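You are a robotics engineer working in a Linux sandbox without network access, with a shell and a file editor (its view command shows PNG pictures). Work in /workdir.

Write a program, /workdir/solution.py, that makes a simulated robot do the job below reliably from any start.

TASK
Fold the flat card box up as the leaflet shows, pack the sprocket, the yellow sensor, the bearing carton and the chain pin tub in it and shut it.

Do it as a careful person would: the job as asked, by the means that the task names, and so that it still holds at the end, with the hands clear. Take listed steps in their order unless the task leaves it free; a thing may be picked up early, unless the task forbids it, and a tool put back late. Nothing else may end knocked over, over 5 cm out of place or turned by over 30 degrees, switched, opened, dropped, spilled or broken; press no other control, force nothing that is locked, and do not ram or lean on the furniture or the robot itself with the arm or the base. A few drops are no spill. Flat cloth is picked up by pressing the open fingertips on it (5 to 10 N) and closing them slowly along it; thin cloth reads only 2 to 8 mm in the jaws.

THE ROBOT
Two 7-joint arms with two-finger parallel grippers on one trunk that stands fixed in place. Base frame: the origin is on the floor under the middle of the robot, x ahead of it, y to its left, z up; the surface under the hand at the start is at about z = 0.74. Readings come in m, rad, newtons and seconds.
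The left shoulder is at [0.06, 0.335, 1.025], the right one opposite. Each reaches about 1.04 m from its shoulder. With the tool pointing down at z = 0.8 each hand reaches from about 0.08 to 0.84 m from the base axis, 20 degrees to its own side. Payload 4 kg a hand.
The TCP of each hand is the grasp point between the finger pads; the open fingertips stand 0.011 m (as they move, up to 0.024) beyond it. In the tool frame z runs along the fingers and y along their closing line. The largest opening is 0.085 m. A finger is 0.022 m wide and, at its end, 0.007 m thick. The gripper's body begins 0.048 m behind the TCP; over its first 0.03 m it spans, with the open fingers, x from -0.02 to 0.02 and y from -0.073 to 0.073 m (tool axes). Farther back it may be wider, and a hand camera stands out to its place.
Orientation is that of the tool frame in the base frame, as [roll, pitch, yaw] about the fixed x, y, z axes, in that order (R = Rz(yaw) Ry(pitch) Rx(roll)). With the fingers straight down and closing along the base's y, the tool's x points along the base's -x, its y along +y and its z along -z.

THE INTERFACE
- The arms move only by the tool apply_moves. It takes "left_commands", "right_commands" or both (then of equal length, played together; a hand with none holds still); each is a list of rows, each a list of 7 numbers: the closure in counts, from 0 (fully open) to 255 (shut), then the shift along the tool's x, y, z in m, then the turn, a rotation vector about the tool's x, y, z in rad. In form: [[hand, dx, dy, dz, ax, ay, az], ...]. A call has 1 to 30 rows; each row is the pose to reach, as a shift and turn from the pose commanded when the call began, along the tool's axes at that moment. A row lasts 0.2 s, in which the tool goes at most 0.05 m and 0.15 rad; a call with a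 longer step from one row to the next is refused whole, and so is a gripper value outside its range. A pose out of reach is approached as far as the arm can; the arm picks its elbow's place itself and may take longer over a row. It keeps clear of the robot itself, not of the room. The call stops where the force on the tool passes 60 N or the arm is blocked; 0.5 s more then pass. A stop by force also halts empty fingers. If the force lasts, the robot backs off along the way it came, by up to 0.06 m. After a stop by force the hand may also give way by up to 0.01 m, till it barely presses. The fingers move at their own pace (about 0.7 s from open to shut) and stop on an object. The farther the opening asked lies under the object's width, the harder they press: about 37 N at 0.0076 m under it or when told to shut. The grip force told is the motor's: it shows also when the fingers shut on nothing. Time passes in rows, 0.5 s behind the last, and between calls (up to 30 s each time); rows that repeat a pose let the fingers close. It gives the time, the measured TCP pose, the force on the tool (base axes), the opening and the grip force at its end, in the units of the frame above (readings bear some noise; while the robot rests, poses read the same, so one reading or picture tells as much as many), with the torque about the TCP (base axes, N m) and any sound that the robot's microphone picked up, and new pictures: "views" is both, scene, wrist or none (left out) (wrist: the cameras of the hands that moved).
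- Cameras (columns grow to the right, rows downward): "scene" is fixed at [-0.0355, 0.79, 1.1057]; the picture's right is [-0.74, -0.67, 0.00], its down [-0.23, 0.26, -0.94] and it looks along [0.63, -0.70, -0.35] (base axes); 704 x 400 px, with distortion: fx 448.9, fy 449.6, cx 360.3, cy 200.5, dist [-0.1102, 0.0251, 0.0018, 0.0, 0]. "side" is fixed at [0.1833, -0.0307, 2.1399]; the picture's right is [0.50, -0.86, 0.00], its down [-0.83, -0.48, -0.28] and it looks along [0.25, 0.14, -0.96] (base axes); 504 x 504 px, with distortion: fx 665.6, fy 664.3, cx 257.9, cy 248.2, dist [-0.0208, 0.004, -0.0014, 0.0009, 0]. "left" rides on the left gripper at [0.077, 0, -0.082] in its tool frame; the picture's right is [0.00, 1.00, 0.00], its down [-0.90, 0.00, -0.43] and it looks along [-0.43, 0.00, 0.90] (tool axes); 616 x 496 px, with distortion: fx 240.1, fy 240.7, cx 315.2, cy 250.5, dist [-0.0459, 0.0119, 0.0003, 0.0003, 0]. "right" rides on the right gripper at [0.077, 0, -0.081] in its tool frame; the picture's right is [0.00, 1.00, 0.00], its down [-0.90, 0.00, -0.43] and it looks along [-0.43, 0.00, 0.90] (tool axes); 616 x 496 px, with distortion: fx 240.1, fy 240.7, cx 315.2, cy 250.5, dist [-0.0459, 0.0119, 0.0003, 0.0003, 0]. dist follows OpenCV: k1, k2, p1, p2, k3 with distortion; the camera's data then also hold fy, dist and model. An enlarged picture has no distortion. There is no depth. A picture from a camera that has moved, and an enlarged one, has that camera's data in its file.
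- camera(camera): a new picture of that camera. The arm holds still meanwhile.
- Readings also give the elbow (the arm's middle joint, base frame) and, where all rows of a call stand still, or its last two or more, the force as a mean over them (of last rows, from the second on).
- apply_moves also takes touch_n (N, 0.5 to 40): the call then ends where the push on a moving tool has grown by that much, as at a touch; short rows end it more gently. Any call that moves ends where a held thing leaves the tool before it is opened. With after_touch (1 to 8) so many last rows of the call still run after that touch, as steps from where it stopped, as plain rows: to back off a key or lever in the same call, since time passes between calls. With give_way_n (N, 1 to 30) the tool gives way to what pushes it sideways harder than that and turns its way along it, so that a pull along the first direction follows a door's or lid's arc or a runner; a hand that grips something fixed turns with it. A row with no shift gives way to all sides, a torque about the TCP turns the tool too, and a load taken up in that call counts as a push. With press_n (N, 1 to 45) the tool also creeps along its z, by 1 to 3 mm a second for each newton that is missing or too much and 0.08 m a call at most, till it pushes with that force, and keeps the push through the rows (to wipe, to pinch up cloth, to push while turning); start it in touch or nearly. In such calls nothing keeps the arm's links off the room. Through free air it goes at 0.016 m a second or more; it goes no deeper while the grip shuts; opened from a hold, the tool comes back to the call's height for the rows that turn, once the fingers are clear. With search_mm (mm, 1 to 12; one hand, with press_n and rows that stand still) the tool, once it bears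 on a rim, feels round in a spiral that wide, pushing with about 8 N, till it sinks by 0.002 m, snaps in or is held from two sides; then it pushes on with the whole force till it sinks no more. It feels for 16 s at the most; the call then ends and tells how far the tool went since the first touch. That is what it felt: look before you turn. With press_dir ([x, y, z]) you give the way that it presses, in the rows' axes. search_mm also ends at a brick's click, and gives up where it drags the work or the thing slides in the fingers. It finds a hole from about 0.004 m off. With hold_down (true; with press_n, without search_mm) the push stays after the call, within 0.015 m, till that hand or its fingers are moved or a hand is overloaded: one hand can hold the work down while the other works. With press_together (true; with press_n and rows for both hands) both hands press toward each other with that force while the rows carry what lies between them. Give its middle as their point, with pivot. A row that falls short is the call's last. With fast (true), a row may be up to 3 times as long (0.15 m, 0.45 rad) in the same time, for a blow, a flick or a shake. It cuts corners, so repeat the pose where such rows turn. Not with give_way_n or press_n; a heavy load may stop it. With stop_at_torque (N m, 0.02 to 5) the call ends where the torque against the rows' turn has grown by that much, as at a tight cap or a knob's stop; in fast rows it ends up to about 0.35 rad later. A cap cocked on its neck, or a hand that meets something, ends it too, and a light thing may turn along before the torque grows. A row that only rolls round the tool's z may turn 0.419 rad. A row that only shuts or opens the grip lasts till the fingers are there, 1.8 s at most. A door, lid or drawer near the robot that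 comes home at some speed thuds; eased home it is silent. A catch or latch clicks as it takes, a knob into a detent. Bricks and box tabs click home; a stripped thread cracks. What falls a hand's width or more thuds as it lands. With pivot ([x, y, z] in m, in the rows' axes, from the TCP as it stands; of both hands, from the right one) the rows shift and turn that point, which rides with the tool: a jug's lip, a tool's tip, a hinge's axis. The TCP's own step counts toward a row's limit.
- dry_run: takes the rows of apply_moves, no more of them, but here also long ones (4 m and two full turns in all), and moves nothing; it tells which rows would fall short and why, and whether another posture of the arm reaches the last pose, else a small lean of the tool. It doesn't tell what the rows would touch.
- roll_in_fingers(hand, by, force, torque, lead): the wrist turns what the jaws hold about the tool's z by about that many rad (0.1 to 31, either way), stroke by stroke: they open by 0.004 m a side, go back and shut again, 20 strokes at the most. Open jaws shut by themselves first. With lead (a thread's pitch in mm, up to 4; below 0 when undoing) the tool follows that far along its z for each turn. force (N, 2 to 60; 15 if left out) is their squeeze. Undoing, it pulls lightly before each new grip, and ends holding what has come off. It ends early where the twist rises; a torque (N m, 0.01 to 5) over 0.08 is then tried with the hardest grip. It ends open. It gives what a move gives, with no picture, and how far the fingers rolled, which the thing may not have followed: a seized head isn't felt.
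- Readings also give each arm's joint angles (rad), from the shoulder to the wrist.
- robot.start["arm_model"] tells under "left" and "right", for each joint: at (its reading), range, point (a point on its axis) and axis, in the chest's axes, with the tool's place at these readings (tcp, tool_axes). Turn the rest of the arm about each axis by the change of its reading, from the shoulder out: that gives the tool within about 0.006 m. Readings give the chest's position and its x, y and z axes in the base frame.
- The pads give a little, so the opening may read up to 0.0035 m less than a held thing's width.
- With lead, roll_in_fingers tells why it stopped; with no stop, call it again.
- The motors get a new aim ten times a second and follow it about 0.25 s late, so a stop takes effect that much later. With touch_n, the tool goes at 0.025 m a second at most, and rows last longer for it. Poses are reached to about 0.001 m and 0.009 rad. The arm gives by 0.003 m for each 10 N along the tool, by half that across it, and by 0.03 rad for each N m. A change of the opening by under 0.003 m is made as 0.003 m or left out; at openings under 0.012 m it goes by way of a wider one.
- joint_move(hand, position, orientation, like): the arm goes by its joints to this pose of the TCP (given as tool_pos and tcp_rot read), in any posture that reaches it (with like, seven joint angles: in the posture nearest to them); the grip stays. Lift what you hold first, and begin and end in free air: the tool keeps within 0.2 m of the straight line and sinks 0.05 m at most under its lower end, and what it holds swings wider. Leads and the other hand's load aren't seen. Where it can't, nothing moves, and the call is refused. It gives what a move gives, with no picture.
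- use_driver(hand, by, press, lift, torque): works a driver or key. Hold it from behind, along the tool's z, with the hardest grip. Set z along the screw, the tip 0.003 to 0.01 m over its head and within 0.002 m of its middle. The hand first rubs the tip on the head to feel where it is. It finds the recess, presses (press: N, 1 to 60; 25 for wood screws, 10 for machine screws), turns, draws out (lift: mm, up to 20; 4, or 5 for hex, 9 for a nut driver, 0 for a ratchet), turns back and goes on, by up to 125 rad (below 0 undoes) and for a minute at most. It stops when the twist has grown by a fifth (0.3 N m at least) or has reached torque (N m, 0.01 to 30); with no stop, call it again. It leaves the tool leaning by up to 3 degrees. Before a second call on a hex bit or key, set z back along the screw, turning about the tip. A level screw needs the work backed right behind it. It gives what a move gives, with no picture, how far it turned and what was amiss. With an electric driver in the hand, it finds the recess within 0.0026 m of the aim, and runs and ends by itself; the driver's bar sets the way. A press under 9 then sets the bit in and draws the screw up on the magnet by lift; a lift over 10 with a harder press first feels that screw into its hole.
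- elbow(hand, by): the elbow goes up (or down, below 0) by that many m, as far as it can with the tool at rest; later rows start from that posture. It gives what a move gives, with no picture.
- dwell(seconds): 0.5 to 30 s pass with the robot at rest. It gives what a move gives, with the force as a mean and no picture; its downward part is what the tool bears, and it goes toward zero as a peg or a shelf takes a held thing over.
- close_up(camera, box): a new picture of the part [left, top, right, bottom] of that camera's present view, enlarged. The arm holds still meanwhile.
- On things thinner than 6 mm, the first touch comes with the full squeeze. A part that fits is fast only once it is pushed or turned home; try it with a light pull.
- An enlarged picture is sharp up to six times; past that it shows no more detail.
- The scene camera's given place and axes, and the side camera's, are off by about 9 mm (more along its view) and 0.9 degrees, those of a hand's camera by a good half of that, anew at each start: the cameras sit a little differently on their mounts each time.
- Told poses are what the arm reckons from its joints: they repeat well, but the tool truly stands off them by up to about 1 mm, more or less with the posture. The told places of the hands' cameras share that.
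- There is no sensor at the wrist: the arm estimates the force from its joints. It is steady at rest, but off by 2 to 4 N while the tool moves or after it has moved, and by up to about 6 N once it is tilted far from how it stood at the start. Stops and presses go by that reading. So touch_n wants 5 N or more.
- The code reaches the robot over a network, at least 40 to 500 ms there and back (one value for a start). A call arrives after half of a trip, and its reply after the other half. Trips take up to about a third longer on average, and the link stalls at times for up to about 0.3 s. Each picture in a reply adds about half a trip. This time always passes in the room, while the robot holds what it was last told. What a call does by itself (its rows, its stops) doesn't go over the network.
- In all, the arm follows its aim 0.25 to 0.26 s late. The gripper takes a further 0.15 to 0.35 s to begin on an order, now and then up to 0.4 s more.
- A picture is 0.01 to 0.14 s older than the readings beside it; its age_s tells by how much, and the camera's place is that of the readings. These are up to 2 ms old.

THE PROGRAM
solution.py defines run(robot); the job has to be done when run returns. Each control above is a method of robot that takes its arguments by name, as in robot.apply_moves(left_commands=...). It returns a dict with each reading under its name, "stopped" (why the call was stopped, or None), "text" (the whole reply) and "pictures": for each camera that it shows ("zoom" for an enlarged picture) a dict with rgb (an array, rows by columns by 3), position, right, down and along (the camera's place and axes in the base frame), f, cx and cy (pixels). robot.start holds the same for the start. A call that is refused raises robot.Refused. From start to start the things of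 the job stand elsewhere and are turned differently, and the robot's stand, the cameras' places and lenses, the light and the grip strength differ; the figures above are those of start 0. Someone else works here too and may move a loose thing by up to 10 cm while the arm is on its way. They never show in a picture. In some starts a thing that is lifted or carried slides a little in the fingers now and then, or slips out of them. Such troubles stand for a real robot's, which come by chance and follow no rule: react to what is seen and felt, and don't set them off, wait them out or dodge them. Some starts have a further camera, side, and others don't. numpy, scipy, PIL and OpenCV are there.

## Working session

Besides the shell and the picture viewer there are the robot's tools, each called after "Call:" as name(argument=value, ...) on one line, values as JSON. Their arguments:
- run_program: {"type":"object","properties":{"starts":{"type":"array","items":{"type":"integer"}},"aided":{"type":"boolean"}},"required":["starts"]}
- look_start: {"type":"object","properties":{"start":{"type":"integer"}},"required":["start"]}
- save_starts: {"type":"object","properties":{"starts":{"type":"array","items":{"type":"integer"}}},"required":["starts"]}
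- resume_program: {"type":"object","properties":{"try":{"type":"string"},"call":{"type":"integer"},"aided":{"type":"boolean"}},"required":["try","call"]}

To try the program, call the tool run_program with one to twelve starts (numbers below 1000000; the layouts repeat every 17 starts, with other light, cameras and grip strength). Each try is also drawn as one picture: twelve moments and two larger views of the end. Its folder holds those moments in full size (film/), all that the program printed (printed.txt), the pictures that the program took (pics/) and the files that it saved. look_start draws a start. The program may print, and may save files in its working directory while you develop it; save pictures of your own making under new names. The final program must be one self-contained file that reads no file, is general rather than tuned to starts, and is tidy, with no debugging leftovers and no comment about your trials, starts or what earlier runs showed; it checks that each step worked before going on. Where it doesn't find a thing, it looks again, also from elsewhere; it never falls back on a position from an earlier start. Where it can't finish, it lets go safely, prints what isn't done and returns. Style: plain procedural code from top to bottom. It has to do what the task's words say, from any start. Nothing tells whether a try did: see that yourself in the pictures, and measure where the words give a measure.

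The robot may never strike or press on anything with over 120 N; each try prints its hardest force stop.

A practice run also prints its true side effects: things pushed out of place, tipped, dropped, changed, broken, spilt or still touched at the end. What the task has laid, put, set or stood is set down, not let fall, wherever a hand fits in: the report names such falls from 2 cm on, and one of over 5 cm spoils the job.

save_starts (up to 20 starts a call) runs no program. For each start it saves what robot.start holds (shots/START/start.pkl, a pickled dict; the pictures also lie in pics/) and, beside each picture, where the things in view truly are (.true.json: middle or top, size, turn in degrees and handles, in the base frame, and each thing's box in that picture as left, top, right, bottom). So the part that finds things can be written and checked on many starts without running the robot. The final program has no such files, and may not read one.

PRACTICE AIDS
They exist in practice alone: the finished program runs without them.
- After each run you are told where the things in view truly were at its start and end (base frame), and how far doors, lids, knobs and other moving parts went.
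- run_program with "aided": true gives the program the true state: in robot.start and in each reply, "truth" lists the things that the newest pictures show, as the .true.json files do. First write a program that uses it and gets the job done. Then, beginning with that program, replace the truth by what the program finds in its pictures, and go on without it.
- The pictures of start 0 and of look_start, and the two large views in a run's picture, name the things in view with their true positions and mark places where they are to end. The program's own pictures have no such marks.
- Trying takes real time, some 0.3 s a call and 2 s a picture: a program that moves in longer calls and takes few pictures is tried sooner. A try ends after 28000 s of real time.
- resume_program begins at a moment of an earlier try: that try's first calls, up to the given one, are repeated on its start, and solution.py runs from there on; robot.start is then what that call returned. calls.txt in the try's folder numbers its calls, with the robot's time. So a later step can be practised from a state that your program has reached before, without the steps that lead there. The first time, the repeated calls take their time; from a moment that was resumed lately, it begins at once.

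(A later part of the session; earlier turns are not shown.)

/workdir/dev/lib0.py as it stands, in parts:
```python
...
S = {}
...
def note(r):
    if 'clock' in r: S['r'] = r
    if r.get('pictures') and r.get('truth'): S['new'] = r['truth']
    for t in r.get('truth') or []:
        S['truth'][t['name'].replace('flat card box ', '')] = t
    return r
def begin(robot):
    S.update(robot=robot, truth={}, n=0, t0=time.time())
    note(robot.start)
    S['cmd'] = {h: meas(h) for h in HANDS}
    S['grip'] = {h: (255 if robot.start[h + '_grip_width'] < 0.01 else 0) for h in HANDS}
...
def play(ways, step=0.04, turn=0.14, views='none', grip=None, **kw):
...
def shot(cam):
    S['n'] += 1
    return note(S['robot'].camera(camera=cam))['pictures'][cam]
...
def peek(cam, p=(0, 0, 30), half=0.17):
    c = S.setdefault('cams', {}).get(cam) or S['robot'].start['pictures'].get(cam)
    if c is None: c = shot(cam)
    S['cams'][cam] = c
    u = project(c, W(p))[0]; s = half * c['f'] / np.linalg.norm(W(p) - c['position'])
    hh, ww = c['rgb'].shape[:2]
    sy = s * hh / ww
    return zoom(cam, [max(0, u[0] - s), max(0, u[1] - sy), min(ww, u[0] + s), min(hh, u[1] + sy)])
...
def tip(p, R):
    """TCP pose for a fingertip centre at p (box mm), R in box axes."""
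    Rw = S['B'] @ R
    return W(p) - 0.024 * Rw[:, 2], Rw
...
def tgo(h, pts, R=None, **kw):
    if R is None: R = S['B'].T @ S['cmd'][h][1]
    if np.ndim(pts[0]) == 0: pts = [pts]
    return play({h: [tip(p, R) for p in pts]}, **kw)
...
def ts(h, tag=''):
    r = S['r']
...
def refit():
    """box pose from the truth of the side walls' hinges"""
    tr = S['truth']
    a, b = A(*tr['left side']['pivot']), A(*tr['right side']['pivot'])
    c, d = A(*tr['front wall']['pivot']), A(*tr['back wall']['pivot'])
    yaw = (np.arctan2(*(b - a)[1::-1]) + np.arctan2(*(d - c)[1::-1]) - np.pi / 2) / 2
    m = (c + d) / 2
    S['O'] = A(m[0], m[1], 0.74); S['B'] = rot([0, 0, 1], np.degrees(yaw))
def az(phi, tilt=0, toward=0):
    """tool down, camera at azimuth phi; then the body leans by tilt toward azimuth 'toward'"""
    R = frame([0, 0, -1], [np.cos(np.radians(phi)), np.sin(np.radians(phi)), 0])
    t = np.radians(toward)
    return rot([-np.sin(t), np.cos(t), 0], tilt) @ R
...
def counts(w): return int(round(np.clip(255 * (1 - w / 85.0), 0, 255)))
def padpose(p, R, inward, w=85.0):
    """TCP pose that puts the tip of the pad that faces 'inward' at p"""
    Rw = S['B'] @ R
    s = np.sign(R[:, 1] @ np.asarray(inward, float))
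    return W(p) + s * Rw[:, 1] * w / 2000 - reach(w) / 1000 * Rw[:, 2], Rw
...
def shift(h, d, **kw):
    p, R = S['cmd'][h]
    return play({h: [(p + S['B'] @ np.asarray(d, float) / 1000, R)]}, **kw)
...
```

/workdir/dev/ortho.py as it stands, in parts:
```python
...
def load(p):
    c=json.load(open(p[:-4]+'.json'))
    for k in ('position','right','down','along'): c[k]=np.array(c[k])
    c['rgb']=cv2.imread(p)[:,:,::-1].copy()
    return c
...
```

```bash
cd /workdir && ls && cat dev/lib0.py && cat dev/e2.py && cat mk lg && ls runs | tail -5
```

```text
__pycache__
dev
lg
log.txt
mk
pics
runs
shots
solution.py
start0
tmp
import time
import numpy as np
import cv2
from scipy.spatial.transform import Rotation as Rot, Slerp
np.set_printoptions(precision=4, suppress=True, linewidth=200)
S = {}
HANDS = ('left', 'right')
def A(*a): return np.array(a, float)
def unit(v): return np.asarray(v, float) / np.linalg.norm(v)
def rot(axis, deg): return Rot.from_rotvec(unit(axis) * np.radians(deg)).as_matrix()
def meas(h):
    r = S['r']
    return np.array(r[h + '_tool_pos'], float), Rot.from_euler('xyz', r[h + '_tcp_rot']).as_matrix()
LOG = open('log.txt', 'w', buffering=1)
def log(*a): print(*a, file=LOG)
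def note(r):
    if 'clock' in r: S['r'] = r
    if r.get('pictures') and r.get('truth'): S['new'] = r['truth']
    for t in r.get('truth') or []:
        S['truth'][t['name'].replace('flat card box ', '')] = t
    return r
def begin(robot):
    S.update(robot=robot, truth={}, n=0, t0=time.time())
    note(robot.start)
    S['cmd'] = {h: meas(h) for h in HANDS}
    S['grip'] = {h: (255 if robot.start[h + '_grip_width'] < 0.01 else 0) for h in HANDS}
def setbox():
    b = S['truth']['flat card box']
    S['O'] = A(b['centre'][0], b['centre'][1], 0.74); S['B'] = rot([0, 0, 1], b['yaw'])
def W(p): return S['O'] + S['B'] @ (np.asarray(p, float) / 1000)
def L(p): return S['B'].T @ (np.asarray(p) - S['O']) * 1000
def frame(z, x):
    z = unit(z); x = np.asarray(x, float); x = unit(x - z * (x @ z))
    return np.column_stack([x, np.cross(z, x), z])
def split(h, p, R):
    """tool orientation as (lean vector, heading), the heading unwrapped so that the wrist stays in its range"""
    axis = np.cross([0, 0, -1], R[:, 2]); n = np.linalg.norm(axis)
    lean = axis / n * np.arctan2(n, -R[2, 2]) if n > 1e-9 else np.zeros(3)
    x = Rot.from_rotvec(-lean).apply(R[:, 0])
    w = p - 0.3 * R[:, 2]
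    c = np.arctan2(w[1] - (0.335 if h == 'left' else -0.335), w[0] - 0.06)
    return lean, c + (np.arctan2(x[1], x[0]) - c + np.pi) % (2 * np.pi) - np.pi
def join(lean, phi):
    return Rot.from_rotvec(lean).as_matrix() @ frame([0, 0, -1], [np.cos(phi), np.sin(phi), 0])
def rows_for(h, way, step, turn):
    p, R = S['cmd'][h]
    rows = []
    for q, Q in way:
        (l0, f0), (l1, f1) = split(h, p, R), split(h, q, Q)
        ang = np.hypot(np.linalg.norm(l1 - l0), f1 - f0) * 1.03
        n = max(1, int(np.ceil(max(np.linalg.norm(q - p) / step, ang / turn) - 1e-6)))
        for t in np.arange(1, n + 1) / n:
            Rt = join(l0 + (l1 - l0) * t, f0 + (f1 - f0) * t)
            rows.append(((p + 0.024 * R[:, 2]) * (1 - t) + (q + 0.024 * Q[:, 2]) * t - 0.024 * Rt[:, 2], Rt))
        p, R = q, Q
    return rows
def play(ways, step=0.04, turn=0.14, views='none', grip=None, **kw):
    rows = {h: rows_for(h, w, step, turn) for h, w in ways.items()}
    n = max(len(r) for r in rows.values())
    for h in rows:
        rows[h] += [rows[h][-1]] * (n - len(rows[h]))
    if grip: S['grip'].update(grip)
    for i in range(0, n, 30):
        args = {}
        for h in rows:
            p0, R0 = S['cmd'][h]
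            args[h + '_commands'] = [[int(S['grip'][h]), *map(float, R0.T @ (p - p0)), *map(float, Rot.from_matrix(R0.T @ R).as_rotvec())] for p, R in rows[h][i:i + 30]]
        r = note(S['robot'].apply_moves(views=views if i + 30 >= n else 'none', **args, **kw))
        S['n'] += 1
        for h in rows:
            S['cmd'][h] = meas(h) if (r['stopped'] or 'press_n' in kw) else rows[h][i:i + 30][-1]
        extra = [l for l in r['text'].split('\n') if not l.startswith(('left_', 'right_', 'left joints', 'right joints', 'chest', 'clock', 'stopped', 'truth'))]
        if extra: log('   #%d says:' % S['n'], ' '.join(extra)[:200])
        for h in rows:
            if np.linalg.norm(meas(h)[0] - S['cmd'][h][0]) > 0.03: log('FAR', h, r[h + '_joint angles']); raise SystemExit
        if r['stopped']:
            log('  STOPPED', r['stopped'][:70]); break
    return r
def go(h, p, R=None, **kw):
    return play({h: [(np.asarray(p, float), S['cmd'][h][1] if R is None else R)]}, **kw)
def shot(cam):
    S['n'] += 1
    return note(S['robot'].camera(camera=cam))['pictures'][cam]
def zoom(cam, box):
    S['n'] += 1
    return note(S['robot'].close_up(camera=cam, box=[int(b) for b in box]))['pictures']['zoom']
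def project(c, P):
    d = np.atleast_2d(P) - c['position']
    z = d @ c['along']; x = d @ c['right'] / z; y = d @ c['down'] / z
    if c.get('dist') is not None:
        k1, k2, p1, p2, k3 = c['dist']; r2 = x * x + y * y; g = 1 + k1 * r2 + k2 * r2 ** 2 + k3 * r2 ** 3
        x, y = x * g + 2 * p1 * x * y + p2 * (r2 + 2 * x * x), y * g + p1 * (r2 + 2 * y * y) + 2 * p2 * x * y
    return np.column_stack([c['f'] * x + c['cx'], c.get('fy', c['f']) * y + c['cy']])
def peek(cam, p=(0, 0, 30), half=0.17):
    c = S.setdefault('cams', {}).get(cam) or S['robot'].start['pictures'].get(cam)
    if c is None: c = shot(cam)
    S['cams'][cam] = c
    u = project(c, W(p))[0]; s = half * c['f'] / np.linalg.norm(W(p) - c['position'])
    hh, ww = c['rgb'].shape[:2]
    sy = s * hh / ww
    return zoom(cam, [max(0, u[0] - s), max(0, u[1] - sy), min(ww, u[0] + s), min(hh, u[1] + sy)])
def angles():
    tr = {t['name'].replace('flat card box ', ''): t for t in S.pop('new', [])}
    b = tr.get('flat card box')
    s = ' '.join('%s=%.1f' % (''.join(w[0] for w in n.split()).upper() if ' ' in n else n, t['now']) for n, t in sorted(tr.items()) if 'now' in t and abs(t['now']) > 0.9)
    if b: s += ' |%s y%s t%s' % (L(b['centre']).round(0), b['yaw'], b['tilt'])
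    return s
DOWN = np.diag([-1., 1, -1])
def tip(p, R):
    """TCP pose for a fingertip centre at p (box mm), R in box axes."""
    Rw = S['B'] @ R
    return W(p) - 0.024 * Rw[:, 2], Rw
def low(R): return 11 * abs(R[2, 0]) + 7 * abs(R[2, 1])
def tgo(h, pts, R=None, **kw):
    if R is None: R = S['B'].T @ S['cmd'][h][1]
    if np.ndim(pts[0]) == 0: pts = [pts]
    return play({h: [tip(p, R) for p in pts]}, **kw)
def tpos(h):
    p, R = meas(h); return L(p + 0.024 * R[:, 2])
def tcmd(h):
    p, R = S['cmd'][h]; return L(p + 0.024 * R[:, 2])
def ts(h, tag=''):
    r = S['r']
    extra = [l for l in r['text'].split('\n') if not l.startswith(('left', 'right', 'chest', 'clock', 'stopped', 'truth'))]
    log('#%d %s %s t=%.0f tip%s cmd%s F%s w%.1f %s' % (S['n'], tag, h[0], r['clock'], tpos(h).round(1), tcmd(h).round(1), (S['B'].T @ r[h + '_force']).round(1), 1000 * r[h + '_grip_width'], angles()))
def press(h, n, d=(0, 0, -1), rows=4, **kw):
    return play({h: [S['cmd'][h]] * rows}, press_n=n, press_dir=[float(x) for x in S['cmd'][h][1].T @ S['B'] @ np.asarray(d, float)], **kw)
def refit():
    """box pose from the truth of the side walls' hinges"""
    tr = S['truth']
    a, b = A(*tr['left side']['pivot']), A(*tr['right side']['pivot'])
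    c, d = A(*tr['front wall']['pivot']), A(*tr['back wall']['pivot'])
    yaw = (np.arctan2(*(b - a)[1::-1]) + np.arctan2(*(d - c)[1::-1]) - np.pi / 2) / 2
    m = (c + d) / 2
    S['O'] = A(m[0], m[1], 0.74); S['B'] = rot([0, 0, 1], np.degrees(yaw))
def az(phi, tilt=0, toward=0):
    """tool down, camera at azimuth phi; then the body leans by tilt toward azimuth 'toward'"""
    R = frame([0, 0, -1], [np.cos(np.radians(phi)), np.sin(np.radians(phi)), 0])
    t = np.radians(toward)
    return rot([-np.sin(t), np.cos(t), 0], tilt) @ R
def reach(w):
    """how far the fingertips stand beyond the TCP (mm) at opening w (mm)"""
    return 24.0 - 13.0 * (0.25 * (w / 85) + 0.75 * (w / 85) ** 2.3)
def counts(w): return int(round(np.clip(255 * (1 - w / 85.0), 0, 255)))
def padpose(p, R, inward, w=85.0):
    """TCP pose that puts the tip of the pad that faces 'inward' at p"""
    Rw = S['B'] @ R
    s = np.sign(R[:, 1] @ np.asarray(inward, float))
    return W(p) + s * Rw[:, 1] * w / 2000 - reach(w) / 1000 * Rw[:, 2], Rw
def padpos(h, inward, w=85.0, which=None):
    p, R = meas(h) if which is None else which
    s = np.sign((S['B'].T @ R)[:, 1] @ np.asarray(inward, float))
    return L(p - s * R[:, 1] * w / 2000 + reach(w) / 1000 * R[:, 2])
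def sync(h): S['cmd'][h] = meas(h)
def shift(h, d, **kw):
    p, R = S['cmd'][h]
    return play({h: [(p + S['B'] @ np.asarray(d, float) / 1000, R)]}, **kw)
def tooldir(h, d): return [float(x) for x in S['cmd'][h][1].T @ S['B'] @ np.asarray(d, float)]

READY = {'left': ([0.42, 0.25, 1.0], [0.18, 0.2, -0.04, 1.79, 0.01, 1.15, -0.22]), 'right': ([0.42, -0.2, 1.0], [0.3, 0.23, -0.06, 1.75, 0.01, 1.16, -0.36])}
def ready():
    order = HANDS if S['r']['left_tool_pos'][1] + S['r']['right_tool_pos'][1] < 0 else HANDS[::-1]
    for h in order:
        r = note(S['robot'].joint_move(hand=h, position=READY[h][0], orientation=[np.pi, 0, 0], like=READY[h][1])); S['n'] += 1
        sync(h); log(h, r[h + '_joint angles'], r['clock'])
def jq(h): log('   q', h, S['r'][h + '_joint angles'], 'elbow', S['r'][h + '_elbow'])
def run(robot):
    begin(robot); shot('scene'); refit()
    S['grip'] = {'left':255,'right':255}
    shift('left', [0, 0, 40])
    R = az(0)
    tgo('left', [-165, 10, 50], R)
    def arc(a, r=34): return [-91.5 - 11 - r * np.cos(np.radians(a)) - 1.5, 10, max(r * np.sin(np.radians(a)) - 8, 1)] if a > 89 else [-91.5 - 11 - 48 * np.cos(np.radians(a)) + 2, 10, min(max(48 * np.sin(np.radians(a)) - 12, 1), 26)]
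    a0 = 20
    for a in (60, 75, 90, 105, 120, 135, 150, 165):
        pts = [[-160, 10, 50], [-160, 10, 2]] if a0 < 45 else [arc(a0 - 10)]
        if a > 89:
            pts += [arc(b) for b in np.arange(a0, 89, 10)] + [[-91.5 - 11 - 1.5 - 34 * np.cos(np.radians(b)), 10, 34 * np.sin(np.radians(b)) + (b - 90) / 30] for b in np.linspace(90, a, 4)]
        else:
            pts += [arc(b) for b in np.linspace(a0, a, 5)]
        tgo('left', pts, step=0.012, views='scene'); ts('left', 'in %d' % a)
        if a == 120: peek('scene')
        tgo('left', pts[::-1][:4] + [[-150, 10, 30]], step=0.02, views='scene'); ts('left', 'out')
        a0 = S['truth']['left side']['now']
        if a0 > 92: break
    for i in range(2):
        note(robot.dwell(seconds=15)); S['n'] += 1
        shot('scene'); ts('left')
#!/bin/bash
cd /workdir; f=""; for n in "$@"; do f="$f dev/$n.py"; done; cat $f > solution.py; python3 -m py_compile solution.py && echo ok
#!/bin/bash
cd /workdir; d=$(ls -d runs/* | tail -1); echo $d $(date +%T); cat $d/log.txt | sed 's/\[ */[/g; s/  */ /g; s/\. / /g; s/\.\]/]/g' | cut -c1-260; ls $d/pics | grep png | sed 's/.png//' | tr '\n' ' '
010_start13
011_start13
012_start4
013_start4
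014_start4
```

View /workdir/start0/pics/000_side.png

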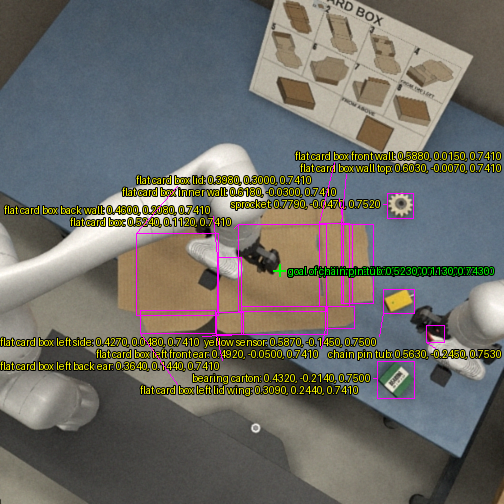

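View /workdir/start0/pics/000_scene.png

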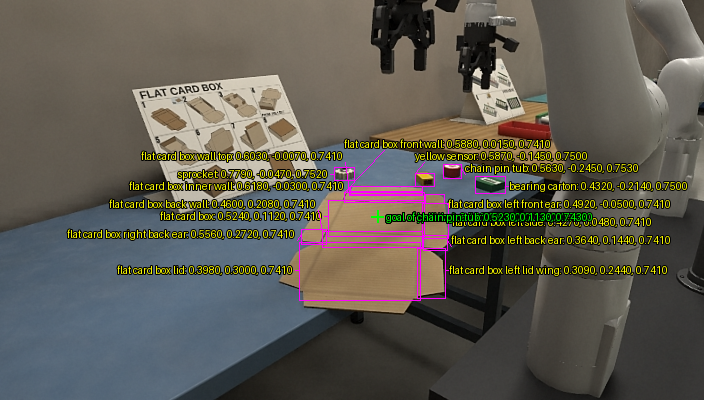

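```bash
cd /workdir && ls shots/4 shots/4/pics tmp dev && python3 -c "
import json,glob
seen={}
for f in sorted(glob.glob('shots/4/pics/*.true.json')):
    d=json.load(open(f))
    for t in (d if isinstance(d,list) else d.get('things',d)):
        if t['name'] not in seen:
            seen[t['name']]=1; print({k:v for k,v in t.items() if k!='box'})
"; cat runs/014_start4/printed.txt | tail -5; cat runs/014_start4/log.txt
```

```text
dev:
e1.py
e2.py
e3.py
kin.py
lib0.py
ortho.py

shots/4:
pics
start.pkl

shots/4/pics:
000_left.json
000_left.png
000_left.true.json
000_right.json
000_right.png
000_right.true.json
000_scene.json
000_scene.png
000_scene.true.json
000_side.json
000_side.png
000_side.true.json

tmp:
a.png
log.txt
m_left.jpg
m_right.jpg
m_scene.jpg
m_side.jpg
ob.png
of.png
om.png
{'name': 'flat card box', 'centre': [0.468, 0.154, 0.741], 'size': [0.183, 0.183, 0.003], 'yaw': -9.0, 'tilt': 0, 'foot_top_z': [0.74, 0.743]}
{'name': 'sprocket', 'centre': [0.304, -0.171, 0.752], 'size': [0.052, 0.053, 0.024], 'yaw': 46.0, 'tilt': 0, 'foot_top_z': [0.74, 0.764]}
{'name': 'flat card box inside', 'top': [0.468, 0.156, 0.743], 'size': [0.156, 0.146], 'yaw': -9.0}
{'name': 'yellow sensor', 'centre': [0.442, -0.372, 0.75], 'size': [0.032, 0.063, 0.021], 'yaw': -66.0, 'tilt': 0, 'foot_top_z': [0.74, 0.761]}
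{'name': 'bearing carton', 'centre': [0.439, -0.1, 0.75], 'size': [0.052, 0.052, 0.02], 'yaw': -109.0, 'tilt': 0, 'foot_top_z': [0.74, 0.76]}
{'name': 'chain pin tub', 'centre': [0.403, -0.204, 0.753], 'size': [0.048, 0.048, 0.027], 'yaw': 39.0, 'tilt': 0, 'foot_top_z': [0.74, 0.767]}
{'name': 'flat card box right side', 'centre': [0.583, 0.137, 0.741], 'moves': 'turns', 'axis': [-0.15, -0.99, 0.0], 'pivot': [0.559, 0.141, 0.741], 'now': 0.0, 'shut_open': [90.0, 0.0]}
{'name': 'flat card box right front ear', 'centre': [0.565, 0.021, 0.741], 'handles': [[0.557, -0.001, 0.741]], 'moves': 'turns', 'axis': [-0.99, 0.15, 0.0], 'pivot': [0.57, 0.05, 0.741], 'now': -0.0, 'shut_open': [90.0, 0.0]}
{'name': 'flat card box front wall', 'centre': [0.451, 0.04, 0.741], 'moves': 'turns', 'axis': [-0.99, 0.15, 0.0], 'pivot': [0.455, 0.064, 0.741], 'now': -0.0, 'shut_open': [90.0, 0.0]}
{'name': 'leaflet', 'centre': [0.767, 0.11, 0.873], 'size': [0.42, 0.193, 0.265], 'yaw': -92.0, 'tilt': 0, 'foot_top_z': [0.74, 1.005]}
{'name': 'flat card box wall top', 'centre': [0.447, 0.013, 0.741], 'moves': 'turns', 'axis': [-0.99, 0.15, 0.0], 'pivot': [0.447, 0.016, 0.741], 'now': -0.0, 'shut_open': [90.0, 0.0]}
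{'name': 'flat card box right back ear', 'centre': [0.599, 0.251, 0.741], 'handles': [[0.598, 0.272, 0.741]], 'moves': 'turns', 'axis': [0.99, -0.15, 0.0], 'pivot': [0.596, 0.224, 0.741], 'now': 0.0, 'shut_open': [90.0, 0.0]}
{'name': 'flat card box back wall', 'centre': [0.485, 0.269, 0.741], 'moves': 'turns', 'axis': [0.99, -0.15, 0.0], 'pivot': [0.482, 0.245, 0.741], 'now': -0.0, 'shut_open': [90.0, 0.0]}
{'name': 'flat card box inner wall', 'centre': [0.443, -0.014, 0.741], 'handles': [[0.441, -0.029, 0.741]], 'moves': 'turns', 'axis': [-0.99, 0.15, 0.0], 'pivot': [0.446, 0.01, 0.741], 'now': 0.0, 'shut_open': [90.0, 0.0]}
{'name': 'flat card box left side', 'centre': [0.354, 0.172, 0.741], 'moves': 'turns', 'axis': [0.15, 0.99, 0.0], 'pivot': [0.378, 0.168, 0.741], 'now': 0.0, 'shut_open': [90.0, 0.0]}
{'name': 'flat card box left front ear', 'centre': [0.336, 0.055, 0.741], 'handles': [[0.343, 0.031, 0.741]], 'moves': 'turns', 'axis': [-0.99, 0.15, 0.0], 'pivot': [0.34, 0.084, 0.741], 'now': -0.0, 'shut_open': [90.0, 0.0]}
#4 in 60 l t=46 tip[-130.8   10.2   26.3] cmd[-124.5   10.    26. ] F[-8.5  0.3  4.8] w0.0 LS=54.9 |[ 1. -0.  1.] y-9.0 t0
#5 out l t=48 tip[-150.3    9.7   30. ] cmd[-150.   10.   30.] F[0.  1.9 0.1] w0.0 LS=25.3 |[ 1. -0.  1.] y-9.0 t0
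#6 in 75 l t=51 tip[-115.7   10.3   26.1] cmd[-112.9   10.    26. ] F[-3.7  0.2  1.4] w0.0 LS=75.1 |[ 1. -0.  1.] y-9.0 t0
#7 out l t=53 tip[-150.     9.8   29.7] cmd[-150.   10.   30.] F[ 0.  -0.7  1.3] w0.0 LS=36.2 |[ 1. -0.  1.] y-9.0 t0
#8 in 90 l t=57 tip[-106.2   10.    32.7] cmd[-104.   10.   34.] F[-2.5  0.2 -1.2] w0.0 LS=87.0 |[ 1. -0.  1.] y-9.0 t0
#9 out l t=59 tip[-150.7   10.    29.7] cmd[-150.   10.   30.] F[0.4 1.  0.9] w0.0 LS=45.4 |[ 1. -0.  1.] y-9.0 t0
#10 in 105 l t=62 tip[-98.6  10.1  32.6] cmd[-95.2  10.   33.3] F[-4.   0.3  2. ] w0.0 LS=98.8 |[ 1. -0.  1.] y-9.0 t0
#11 out l t=64 tip[-150.6    9.7   30.1] cmd[-150.   10.   30.] F[1.6 0.2 0.8] w0.0 LS=50.7 |[ 1. -0.  1.] y-9.0 t0
#12 in 120 l t=67 tip[-89.8  10.   30.3] cmd[-87.   10.   30.4] F[-3.9  0.   2.8] w0.0 LS=115.3 |[ 1. -0.  1.] y-9.0 t0
#14 out l t=70 tip[-149.9    9.7   29.9] cmd[-150.   10.   30.] F[ 0.9 -0.3  0.3] w0.0 LS=58.8 |[ 1. -0.  1.] y-9.0 t0
#15 in 135 l t=72 tip[-82.4   9.9  25.7] cmd[-80.   10.   25.5] F[-4.2 -0.4  4.5] w0.0 LS=131.4 |[0. 1. 1.] y-9.0 t0
#16 out l t=74 tip[-150.6   10.    29.5] cmd[-150.   10.   30.] F[0.6 0.8 1. ] w0.0 LS=66.8 |[0. 1. 1.] y-9.0 t0
#17 in 150 l t=77 tip[-78.8  10.1  22.8] cmd[-74.6  10.   19. ] F[-7.9  3.  11.3] w0.0 LBE=-6.8 LFE=-6.8 LS=138.9 |[0. 1. 1.] y-9.0 t0
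#18 out l t=79 tip[-150.     9.5   30.4] cmd[-150.   10.   30.] F[ 0.5 -0.   1.3] w0.0 LS=72.6 |[0. 1. 1.] y-9.0 t0
#19 in 165 l t=82 tip[-76.    9.9  20.7] cmd[-71.2  10.   11.3] F[-13.5   1.3  25.6] w0.0 LBE=-19.4 LFE=-19.4 LS=144.9 |[0. 1. 1.] y-9.0 t0
#20 out l t=84 tip[-150.1    9.4   29.8] cmd[-150.   10.   30.] F[0.8 0.9 0.9] w0.0 LBE=-12.0 LFE=-12.1 LS=78.3 |[0. 1. 1.] y-9.0 t0
#22  l t=100 tip[-150.1    9.4   29.8] cmd[-150.   10.   30.] F[0.9 0.9 0.8] w0.0 LBE=-12.0 LFE=-12.1 LS=78.3 |[0. 1. 1.] y-9.0 t0
#24  l t=116 tip[-150.1    9.4   29.8] cmd[-150.   10.   30.] F[0.8 0.9 0.9] w0.0 LBE=-12.0 LFE=-12.0 LS=78.3 |[0. 1. 1.] y-9.0 t0
```

```bash
cd /workdir && ls runs/014_start4/pics | head -60; cat dev/e1.py; cat dev/e3.py; cat dev/kin.py; cat dev/ortho.py; grep -l "" runs/*/pics/*zoom.png | head -40
```

```text
018_scene.json
018_scene.png
019_scene.json
019_scene.png
022_scene.json
022_scene.png
023_scene.json
023_scene.png
024_scene.json
024_scene.png
025_scene.json
025_scene.png
026_scene.json
026_scene.png
027_scene.json
027_scene.png
028_scene.json
028_scene.png
029_scene.json
029_scene.png
030_scene.json
030_scene.png
031_zoom.json
031_zoom.png
032_scene.json
032_scene.png
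033_scene.json
033_scene.png
034_scene.json
034_scene.png
035_scene.json
035_scene.png
036_scene.json
036_scene.png
037_scene.json
037_scene.png
038_scene.json
038_scene.png
041_scene.json
041_scene.png
044_scene.json
044_scene.png
def run(robot):
    begin(robot); setbox()
    R = S['B'] @ DOWN
    Rv = S['B'] @ rot([0,1,0], 25.6) @ DOWN
    for v in (-90, 60, 230):
        r = go('left', W([30, v, 170]), Rv, views='wrist'); st('left')
        print(r['text'] if v == -90 else '')
        for b in ([60,20,310,220],[310,20,560,220],[60,180,310,380],[310,180,560,380]):
            zoom('left', b)
    print(time.time()-S['t0'])
    r = go('left', W([0, 0, 100]), R, views='both', grip={'left':255}); st('left')
    r = go('left', W([0, 0, 40]), R); st('left')
    r = go('left', W([0, 0, 0]), R, touch_n=6, step=0.002); st('left'); print(r['text'])
    peek('scene')
    r = go('left', W([0, 0, 100]), R); st('left')
    print(time.time()-S['t0'])
import pickle
def run(robot):
    begin(robot); setbox()
    c = robot.start['pictures']['scene']
    p = A(0.42, 0.15, 0.93)
    d = p - c['position']; d[2] = 0; d = unit(d)
    az = np.degrees(np.arctan2(d[1], d[0]))
    log(az, c['position'])
    out = []
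    for a in (az - 90 + 360, az + 180 + 180):
        R = frame([0,0,-1], [np.cos(np.radians(a)), np.sin(np.radians(a)), 0])
        for g in (0, 255):
            S['grip']['left'] = g
            play({'left': [(p, R)] * 6})
            u = project(c, p + [0, 0, 0.1])[0]
            z = zoom('scene', [u[0] - 160, max(u[1] - 90, 0), u[0] + 160, u[1] + 90])
            out.append((z, meas('left')))
            log(S['r']['left_joint angles'])
    pickle.dump(out, open('grip.pkl', 'wb'))
import pickle, numpy as np
from scipy.spatial.transform import Rotation as Rot
from scipy.optimize import least_squares
_d = pickle.load(open('/workdir/shots/0/start.pkl', 'rb'))
AM = _d['arm_model']; CH = np.array(_d['chest position'])
def fk(h, q, pts=False):
    m = AM[h]; R = np.eye(3); t = np.zeros(3); P = []
    for i in range(7):
        a = np.array(m['axis'][i]); p = np.array(m['point'][i])
        P.append(R @ p + t + CH)
        Ri = Rot.from_rotvec(a / np.linalg.norm(a) * (q[i] - m['at'][i])).as_matrix()
        t = R @ (p - Ri @ p) + t; R = R @ Ri
    out = R @ np.array(m['tcp']) + t + CH, R @ np.array(m['tool_axes']).T
    return (out + (P,)) if pts else out
def ik(h, p, R, q0, w=0.02):
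    lo, hi = np.array(AM[h]['range']).T
    q0 = np.array(q0, float)
    def res(q):
        a, B = fk(h, q)
        return np.r_[(a - p) * 10, Rot.from_matrix(B @ R.T).as_rotvec() * 3, w * (q - q0) * [1, 0.3, 2, 0.3, 0.5, 0.3, 0.1]]
    s = least_squares(res, np.clip(q0, lo + 1e-3, hi - 1e-3), bounds=(lo, hi))
    return s.x, np.linalg.norm(s.fun[:3]) * 100, np.degrees(np.linalg.norm(s.fun[3:6]) / 3)
import json,cv2,numpy as np,glob,sys
exec(open('/workdir/dev/lib0.py').read())
def load(p):
    c=json.load(open(p[:-4]+'.json'))
    for k in ('position','right','down','along'): c[k]=np.array(c[k])
    c['rgb']=cv2.imread(p)[:,:,::-1].copy()
    return c
def ortho(c,u0,u1,v0,v1,k,z=3):
    uu,vv=np.meshgrid(np.arange(u0,u1,1/k),np.arange(v1,v0,-1/k))
    P=S['O']+(np.stack([uu,vv,np.full_like(uu,z)],-1).reshape(-1,3)/1000)@S['B'].T
    q=project(c,P).reshape(*uu.shape,2).astype(np.float32)
    im=cv2.remap(c['rgb'],q[...,0],q[...,1],cv2.INTER_LINEAR)
    ok=(q[...,0]>0)&(q[...,1]>0)&(q[...,0]<c['rgb'].shape[1]-1)&(q[...,1]<c['rgb'].shape[0]-1)
    return im,ok
runs/002_start2/pics/001_zoom.png
runs/002_start2/pics/002_zoom.png
runs/002_start2/pics/003_zoom.png
runs/002_start2/pics/004_zoom.png
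runs/002_start2/pics/005_zoom.png
runs/002_start2/pics/006_zoom.png
runs/003_start13/pics/002_zoom.png
runs/003_start13/pics/003_zoom.png
runs/003_start13/pics/004_zoom.png
runs/003_start13/pics/005_zoom.png
runs/003_start13/pics/007_zoom.png
runs/003_start13/pics/008_zoom.png
runs/003_start13/pics/009_zoom.png
runs/003_start13/pics/010_zoom.png
runs/003_start13/pics/013_zoom.png
runs/003_start13/pics/014_zoom.png
runs/003_start13/pics/015_zoom.png
runs/003_start13/pics/016_zoom.png
runs/003_start13/pics/020_zoom.png
runs/004_start13/pics/011_zoom.png
runs/004_start13/pics/013_zoom.png
runs/004_start13/pics/015_zoom.png
runs/004_start13/pics/017_zoom.png
runs/004_start13/pics/019_zoom.png
runs/004_start13/pics/021_zoom.png
runs/004_start13/pics/023_zoom.png
runs/004_start13/pics/036_zoom.png
runs/007_start13/pics/002_zoom.png
runs/007_start13/pics/005_zoom.png
runs/007_start13/pics/007_zoom.png
runs/007_start13/pics/010_zoom.png
runs/008_start13/pics/009_zoom.png
runs/008_start13/pics/015_zoom.png
runs/008_start13/pics/022_zoom.png
runs/009_start13/pics/010_zoom.png
runs/009_start13/pics/016_zoom.png
runs/009_start13/pics/022_zoom.png
runs/011_start13/pics/029_zoom.png
runs/013_start4/pics/019_zoom.png
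runs/014_start4/pics/031_zoom.png
```

View /workdir/runs/014_start4/pics/031_zoom.png

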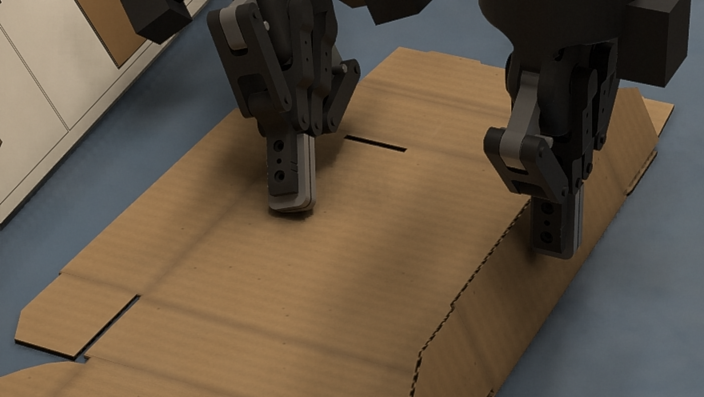

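```bash
cd /workdir && cat runs/013_start4/log.txt | cut -c1-220 | head -40; cat runs/013_start4/calls.txt | cut -c1-200 | head -20; ls runs/013_start4; python3 -c "import mujoco" ; nproc; free -g
```

```text
left [0.202, 0.197, -0.016, 1.794, 0.003, 1.154, -0.218] 8.6
right [0.302, 0.227, -0.047, 1.758, 0.007, 1.154, -0.353] 15.5
#5  r t=24 tip[59.3  0.4  6.5] cmd[59.3  0.4  6.5] F[ -7.7 -10.5  32.3] w0.0  |[1. 2. 1.] y-8.0 t0
   q left [0.176, 0.122, -0.305, 2.227, 0.08, 0.752, 1.192] elbow [0.11, 0.3269, 1.4431]
   q right [0.265, 1.178, -0.344, 1.197, -0.646, 0.871, -0.098] elbow [0.436, -0.2339, 1.1881]
#7  l t=28 tip[-95.2  15.7 -11.3] cmd[-91.9  15.  -11.8] F[-5.6  0.6  5.3] w85.6 
#8  l t=32 tip[-78.6  18.   17.6] cmd[-78.6  18.   17.6] F[-13.1   4.3   5.1] w85.6 LS=38.1 |[6. 3. 1.] y-9.0 t0
#8  r t=32 tip[64.9  1.2  6.5] cmd[58.  -1.8  6.5] F[-1.1 -5.  37.9] w0.0 
#9  l t=34 tip[-94.1  15.5  18.4] cmd[-103.6   18.    17.6] F[0.8 0.1 1.3] w85.1 LS=13.8 |[7. 4. 1.] y-9.0 t0
#10  l t=37 tip[-80.5  15.4  14.3] cmd[-72.9  15.   15.2] F[-10.6   1.4   4.3] w85.6 LS=47.7 |[0. 0. 1.] y-9.0 t0
#11 in -116 l t=38 tip[-80.4  15.4  14.3] cmd[-72.9  15.   15.2] F[-10.4   1.7   4.5] w85.6 LS=47.7 |[0. 0. 1.] y-9.0 t0
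#12 out l t=39 tip[-92.9  15.2  14.8] cmd[-92.9  15.   15.2] F[0.6 0.9 0.7] w85.1 LS=21.6 |[0. 0. 1.] y-9.0 t0
#13 in -106 l t=40 tip[-63.   15.   14.3] cmd[-62.9  15.   15.2] F[0.9 0.5 0.1] w85.1 LS=21.6 |[0. 0. 1.] y-9.0 t0
#14 out l t=41 tip[-82.5  14.9  15.4] cmd[-82.9  15.   15.2] F[0.  1.3 1.1] w85.1 LS=21.6 |[0. 0. 1.] y-9.0 t0
#15 in -96 l t=43 tip[-52.9  14.9  14.1] cmd[-52.9  15.   15.2] F[1.1 0.8 0.4] w85.1 LS=21.6 |[0. 0. 1.] y-9.0 t0
#17 out l t=44 tip[-72.9  14.6  14.6] cmd[-72.9  15.   15.2] F[1.6 0.3 0. ] w85.1 LS=21.6 |[0. 0. 1.] y-9.0 t0
#18 in -90 l t=46 tip[-46.6  14.9  14.3] cmd[-46.9  15.   15.2] F[1.5 0.8 0.5] w85.1 LS=21.6 |[0. 0. 1.] y-9.0 t0
#19 out l t=47 tip[-71.7  15.4  14.8] cmd[-71.9  15.   15.2] F[2.1 0.3 0.2] w85.1 LS=21.6 |[0. 0. 1.] y-9.0 t0
#20 in -84 l t=48 tip[-40.9  15.6  14.3] cmd[-40.9  15.   15.2] F[ 0.   2.6 -0.1] w85.1 LS=21.6 |[0. 0. 1.] y-9.0 t0
#21 out l t=49 tip[-71.8  15.3  14.5] cmd[-71.9  15.   15.2] F[1.2 1.3 0.6] w85.1 LS=21.6 |[0. 0. 1.] y-9.0 t0
#22 in -78 l t=51 tip[-34.5  14.8  14.7] cmd[-34.9  15.   15.2] F[1.1 0.5 0. ] w85.1 LS=21.6 |[0. 0. 1.] y-9.0 t0
#23 out l t=52 tip[-72.2  14.6  14.8] cmd[-71.9  15.   15.2] F[0.6 0.4 0.7] w85.1 LS=21.6 |[0. 0. 1.] y-9.0 t0
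#24 in -72 l t=54 tip[-29.1  15.2  14.8] cmd[-28.9  15.   15.2] F[-0.4  0.6  1. ] w85.1 LS=21.6 |[0. 0. 1.] y-9.0 t0
#25 out l t=56 tip[-72.2  15.1  14.5] cmd[-71.9  15.   15.2] F[-0.7 -0.2  0.9] w85.1 LS=21.6 |[0. 0. 1.] y-9.0 t0
#27  l t=56 tip[-72.2  15.1  14.5] cmd[-71.9  15.   15.2] F[-0.7 -0.2  0.9] w85.1 LS=21.6 |[0. 0. 1.] y-9.0 t0
#29  l t=56 tip[-72.2  15.1  14.5] cmd[-71.9  15.   15.2] F[-0.7 -0.2  0.9] w85.1 LS=21.6 |[0. 1. 1.] y-9.0 t0
1 8.6 s joint_move
2 15.5 s joint_move
3 18.8 s apply_moves
4 22.1 s apply_moves
5 23.6 s apply_moves
6 26.2 s apply_moves
7 28.0 s apply_moves
8 32.5 s apply_moves
9 33.5 s apply_moves
10 36.9 s apply_moves
11 37.8 s apply_moves
12 38.7 s apply_moves
13 40.4 s apply_moves
14 41.3 s apply_moves
15 42.8 s apply_moves
16 43.0 s close_up
17 44.1 s apply_moves
18 45.6 s apply_moves
19 46.7 s apply_moves
20 48.3 s apply_moves
calls.txt
film
film.png
log.txt
pics
printed.txt
solution.py
2
               total        used        free      shared  buff/cache   available
Mem:               3           0           3           0           0           3
Swap:              0           0           0
```

```bash
cd /workdir && sed -n '/^def run/,$p' runs/013_start4/solution.py; python3 -c "import mujoco; print(mujoco.__version__)"; pip list 2>/dev/null | head -40
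```

```text
def run(robot):
    begin(robot); setbox(); ready()
    S['grip'] = {'left':0,'right':255}
    R = az(270, 3, 180)
    tgo('left', [-156, 30, 150], R)
    play({'right':[tip([60, 0, 150], az(0, 45, -60)), tip([60, 0, 10], az(0, 45, -60))]})
    press('right', 40, hold_down=True, views='scene'); ts('right')
    refit(); jq('left'); jq('right')
    f = lambda p: padpose(p, R, [1, 0, 0])
    play({'left': [f([-146, 15, 30]), f([-146, 15, 4])]})
    play({'left': [f([-146, 15, -2]), f([-142, 15, -1]), f([-135, 15, -1])]}, step=0.004); ts('left')
    p, Rw = S['cmd']['left']
    way = [(p, Rw)] * 6 + [(p + S['B'] @ A(48 * (1 - np.cos(a)), 0, 48 * np.sin(a)) / 1000, Rw) for a in np.radians(np.arange(3, 40, 3))]
    play({'left': way}, press_n=15, press_dir=tooldir('left', [1, 0, 0]), views='scene'); ts('left'); ts('right')
    shift('left', [-25, 0, 0], views='scene'); ts('left'); sync('left')
    refit()
    if S['truth']['left side']['now'] < 8: return
    play({'left': [f([-146, 15, 2]), f([-136, 15, 2]), f([-127, 15, 17]), f([-116, 15, 26])]}, step=0.006, views='scene'); ts('left')
    for u in (-116, -106, -96, -90, -84, -78, -72):
        play({'left': [f([u, 15, 26])]}, step=0.008, views='scene'); ts('left', 'in %d' % u)
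        if u == -96: peek('scene')
        play({'left': [f([min(u - 20, -115), 15, 26])]}, step=0.02, views='scene'); ts('left', 'out')
    for i in range(2):
        robot.dwell(seconds=15); S['n'] += 1
        shot('scene'); ts('left')
3.10.0
```

```bash
cd /workdir && cat > dev/e4.py <<'EOF'
def run(robot):
    begin(robot); shot('scene'); refit()
    S['grip'] = {'left':255,'right':255}
    shift('left', [0, 0, 40])
    R = az(0)
    tgo('left', [-165, 10, 50], R)
    def arc(a, r=34): return [-91.5 - 11 - 48 * np.cos(np.radians(a)) + 2, 10, min(max(48 * np.sin(np.radians(a)) - 12, 1), 26)]
    over = lambda a: [[-91.5 - 11 - 1.5 - 34 * np.cos(np.radians(b)), 10, 34 * np.sin(np.radians(b)) + (b - 90) / 30] for b in np.linspace(90, a, 4)]
    pts = [[-160, 10, 50], [-160, 10, 2]] + [arc(b) for b in np.arange(20, 89, 10)] + over(125)
    tgo('left', pts, step=0.012, views='scene'); ts('left', 'in')
    back = over(125)[::-1] + [[-150, 10, 30]]
    tgo('left', back, step=0.02, views='scene'); ts('left', 'out')
    for k in range(3):
        tgo('left', over(125), step=0.012, views='scene'); ts('left', 'in again')
        if k == 2:
            note(robot.dwell(seconds=30)); S['n'] += 1; ts('left', 'dwelt')
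        tgo('left', back, step=0.02, views='scene'); ts('left', 'out')
    # back ear
    S['grip']['left'] = 0
    R = az(90)
    tgo('left', [-180, 125, 80], R)
    f = lambda p, w=85: padpose(p, R, [-1, 0, 0], w)
    play({'left': [f([-138, 125, 70]), f([-138, 125, 15])]})
    for p in ([-85, 122, 15], [-75, 98, 15], [-72, 70, 15]):
        play({'left': [f(p)]}, step=0.012, views='scene'); ts('left', 'ear')
    peek('scene')
    S['grip']['left'] = counts(50)
    play({'left': [f([-75, 62, 15], 50)] * 4}, step=0.012, views='scene'); ts('left', 'ear')
    S['grip']['left'] = 255
    play({'left': [tip([-91, 62, 14], R)] * 5}, step=0.012, views='scene'); ts('left', 'pinched')
    peek('scene')
    S['grip']['left'] = counts(40)
    play({'left': [tip([-94, 62, 14], R)] * 4 + [tip([-94, 62, 90], R)]}, step=0.02, views='scene'); ts('left', 'free')
    peek('scene')
EOF
./mk lib0 e4
```

```text
ok
```

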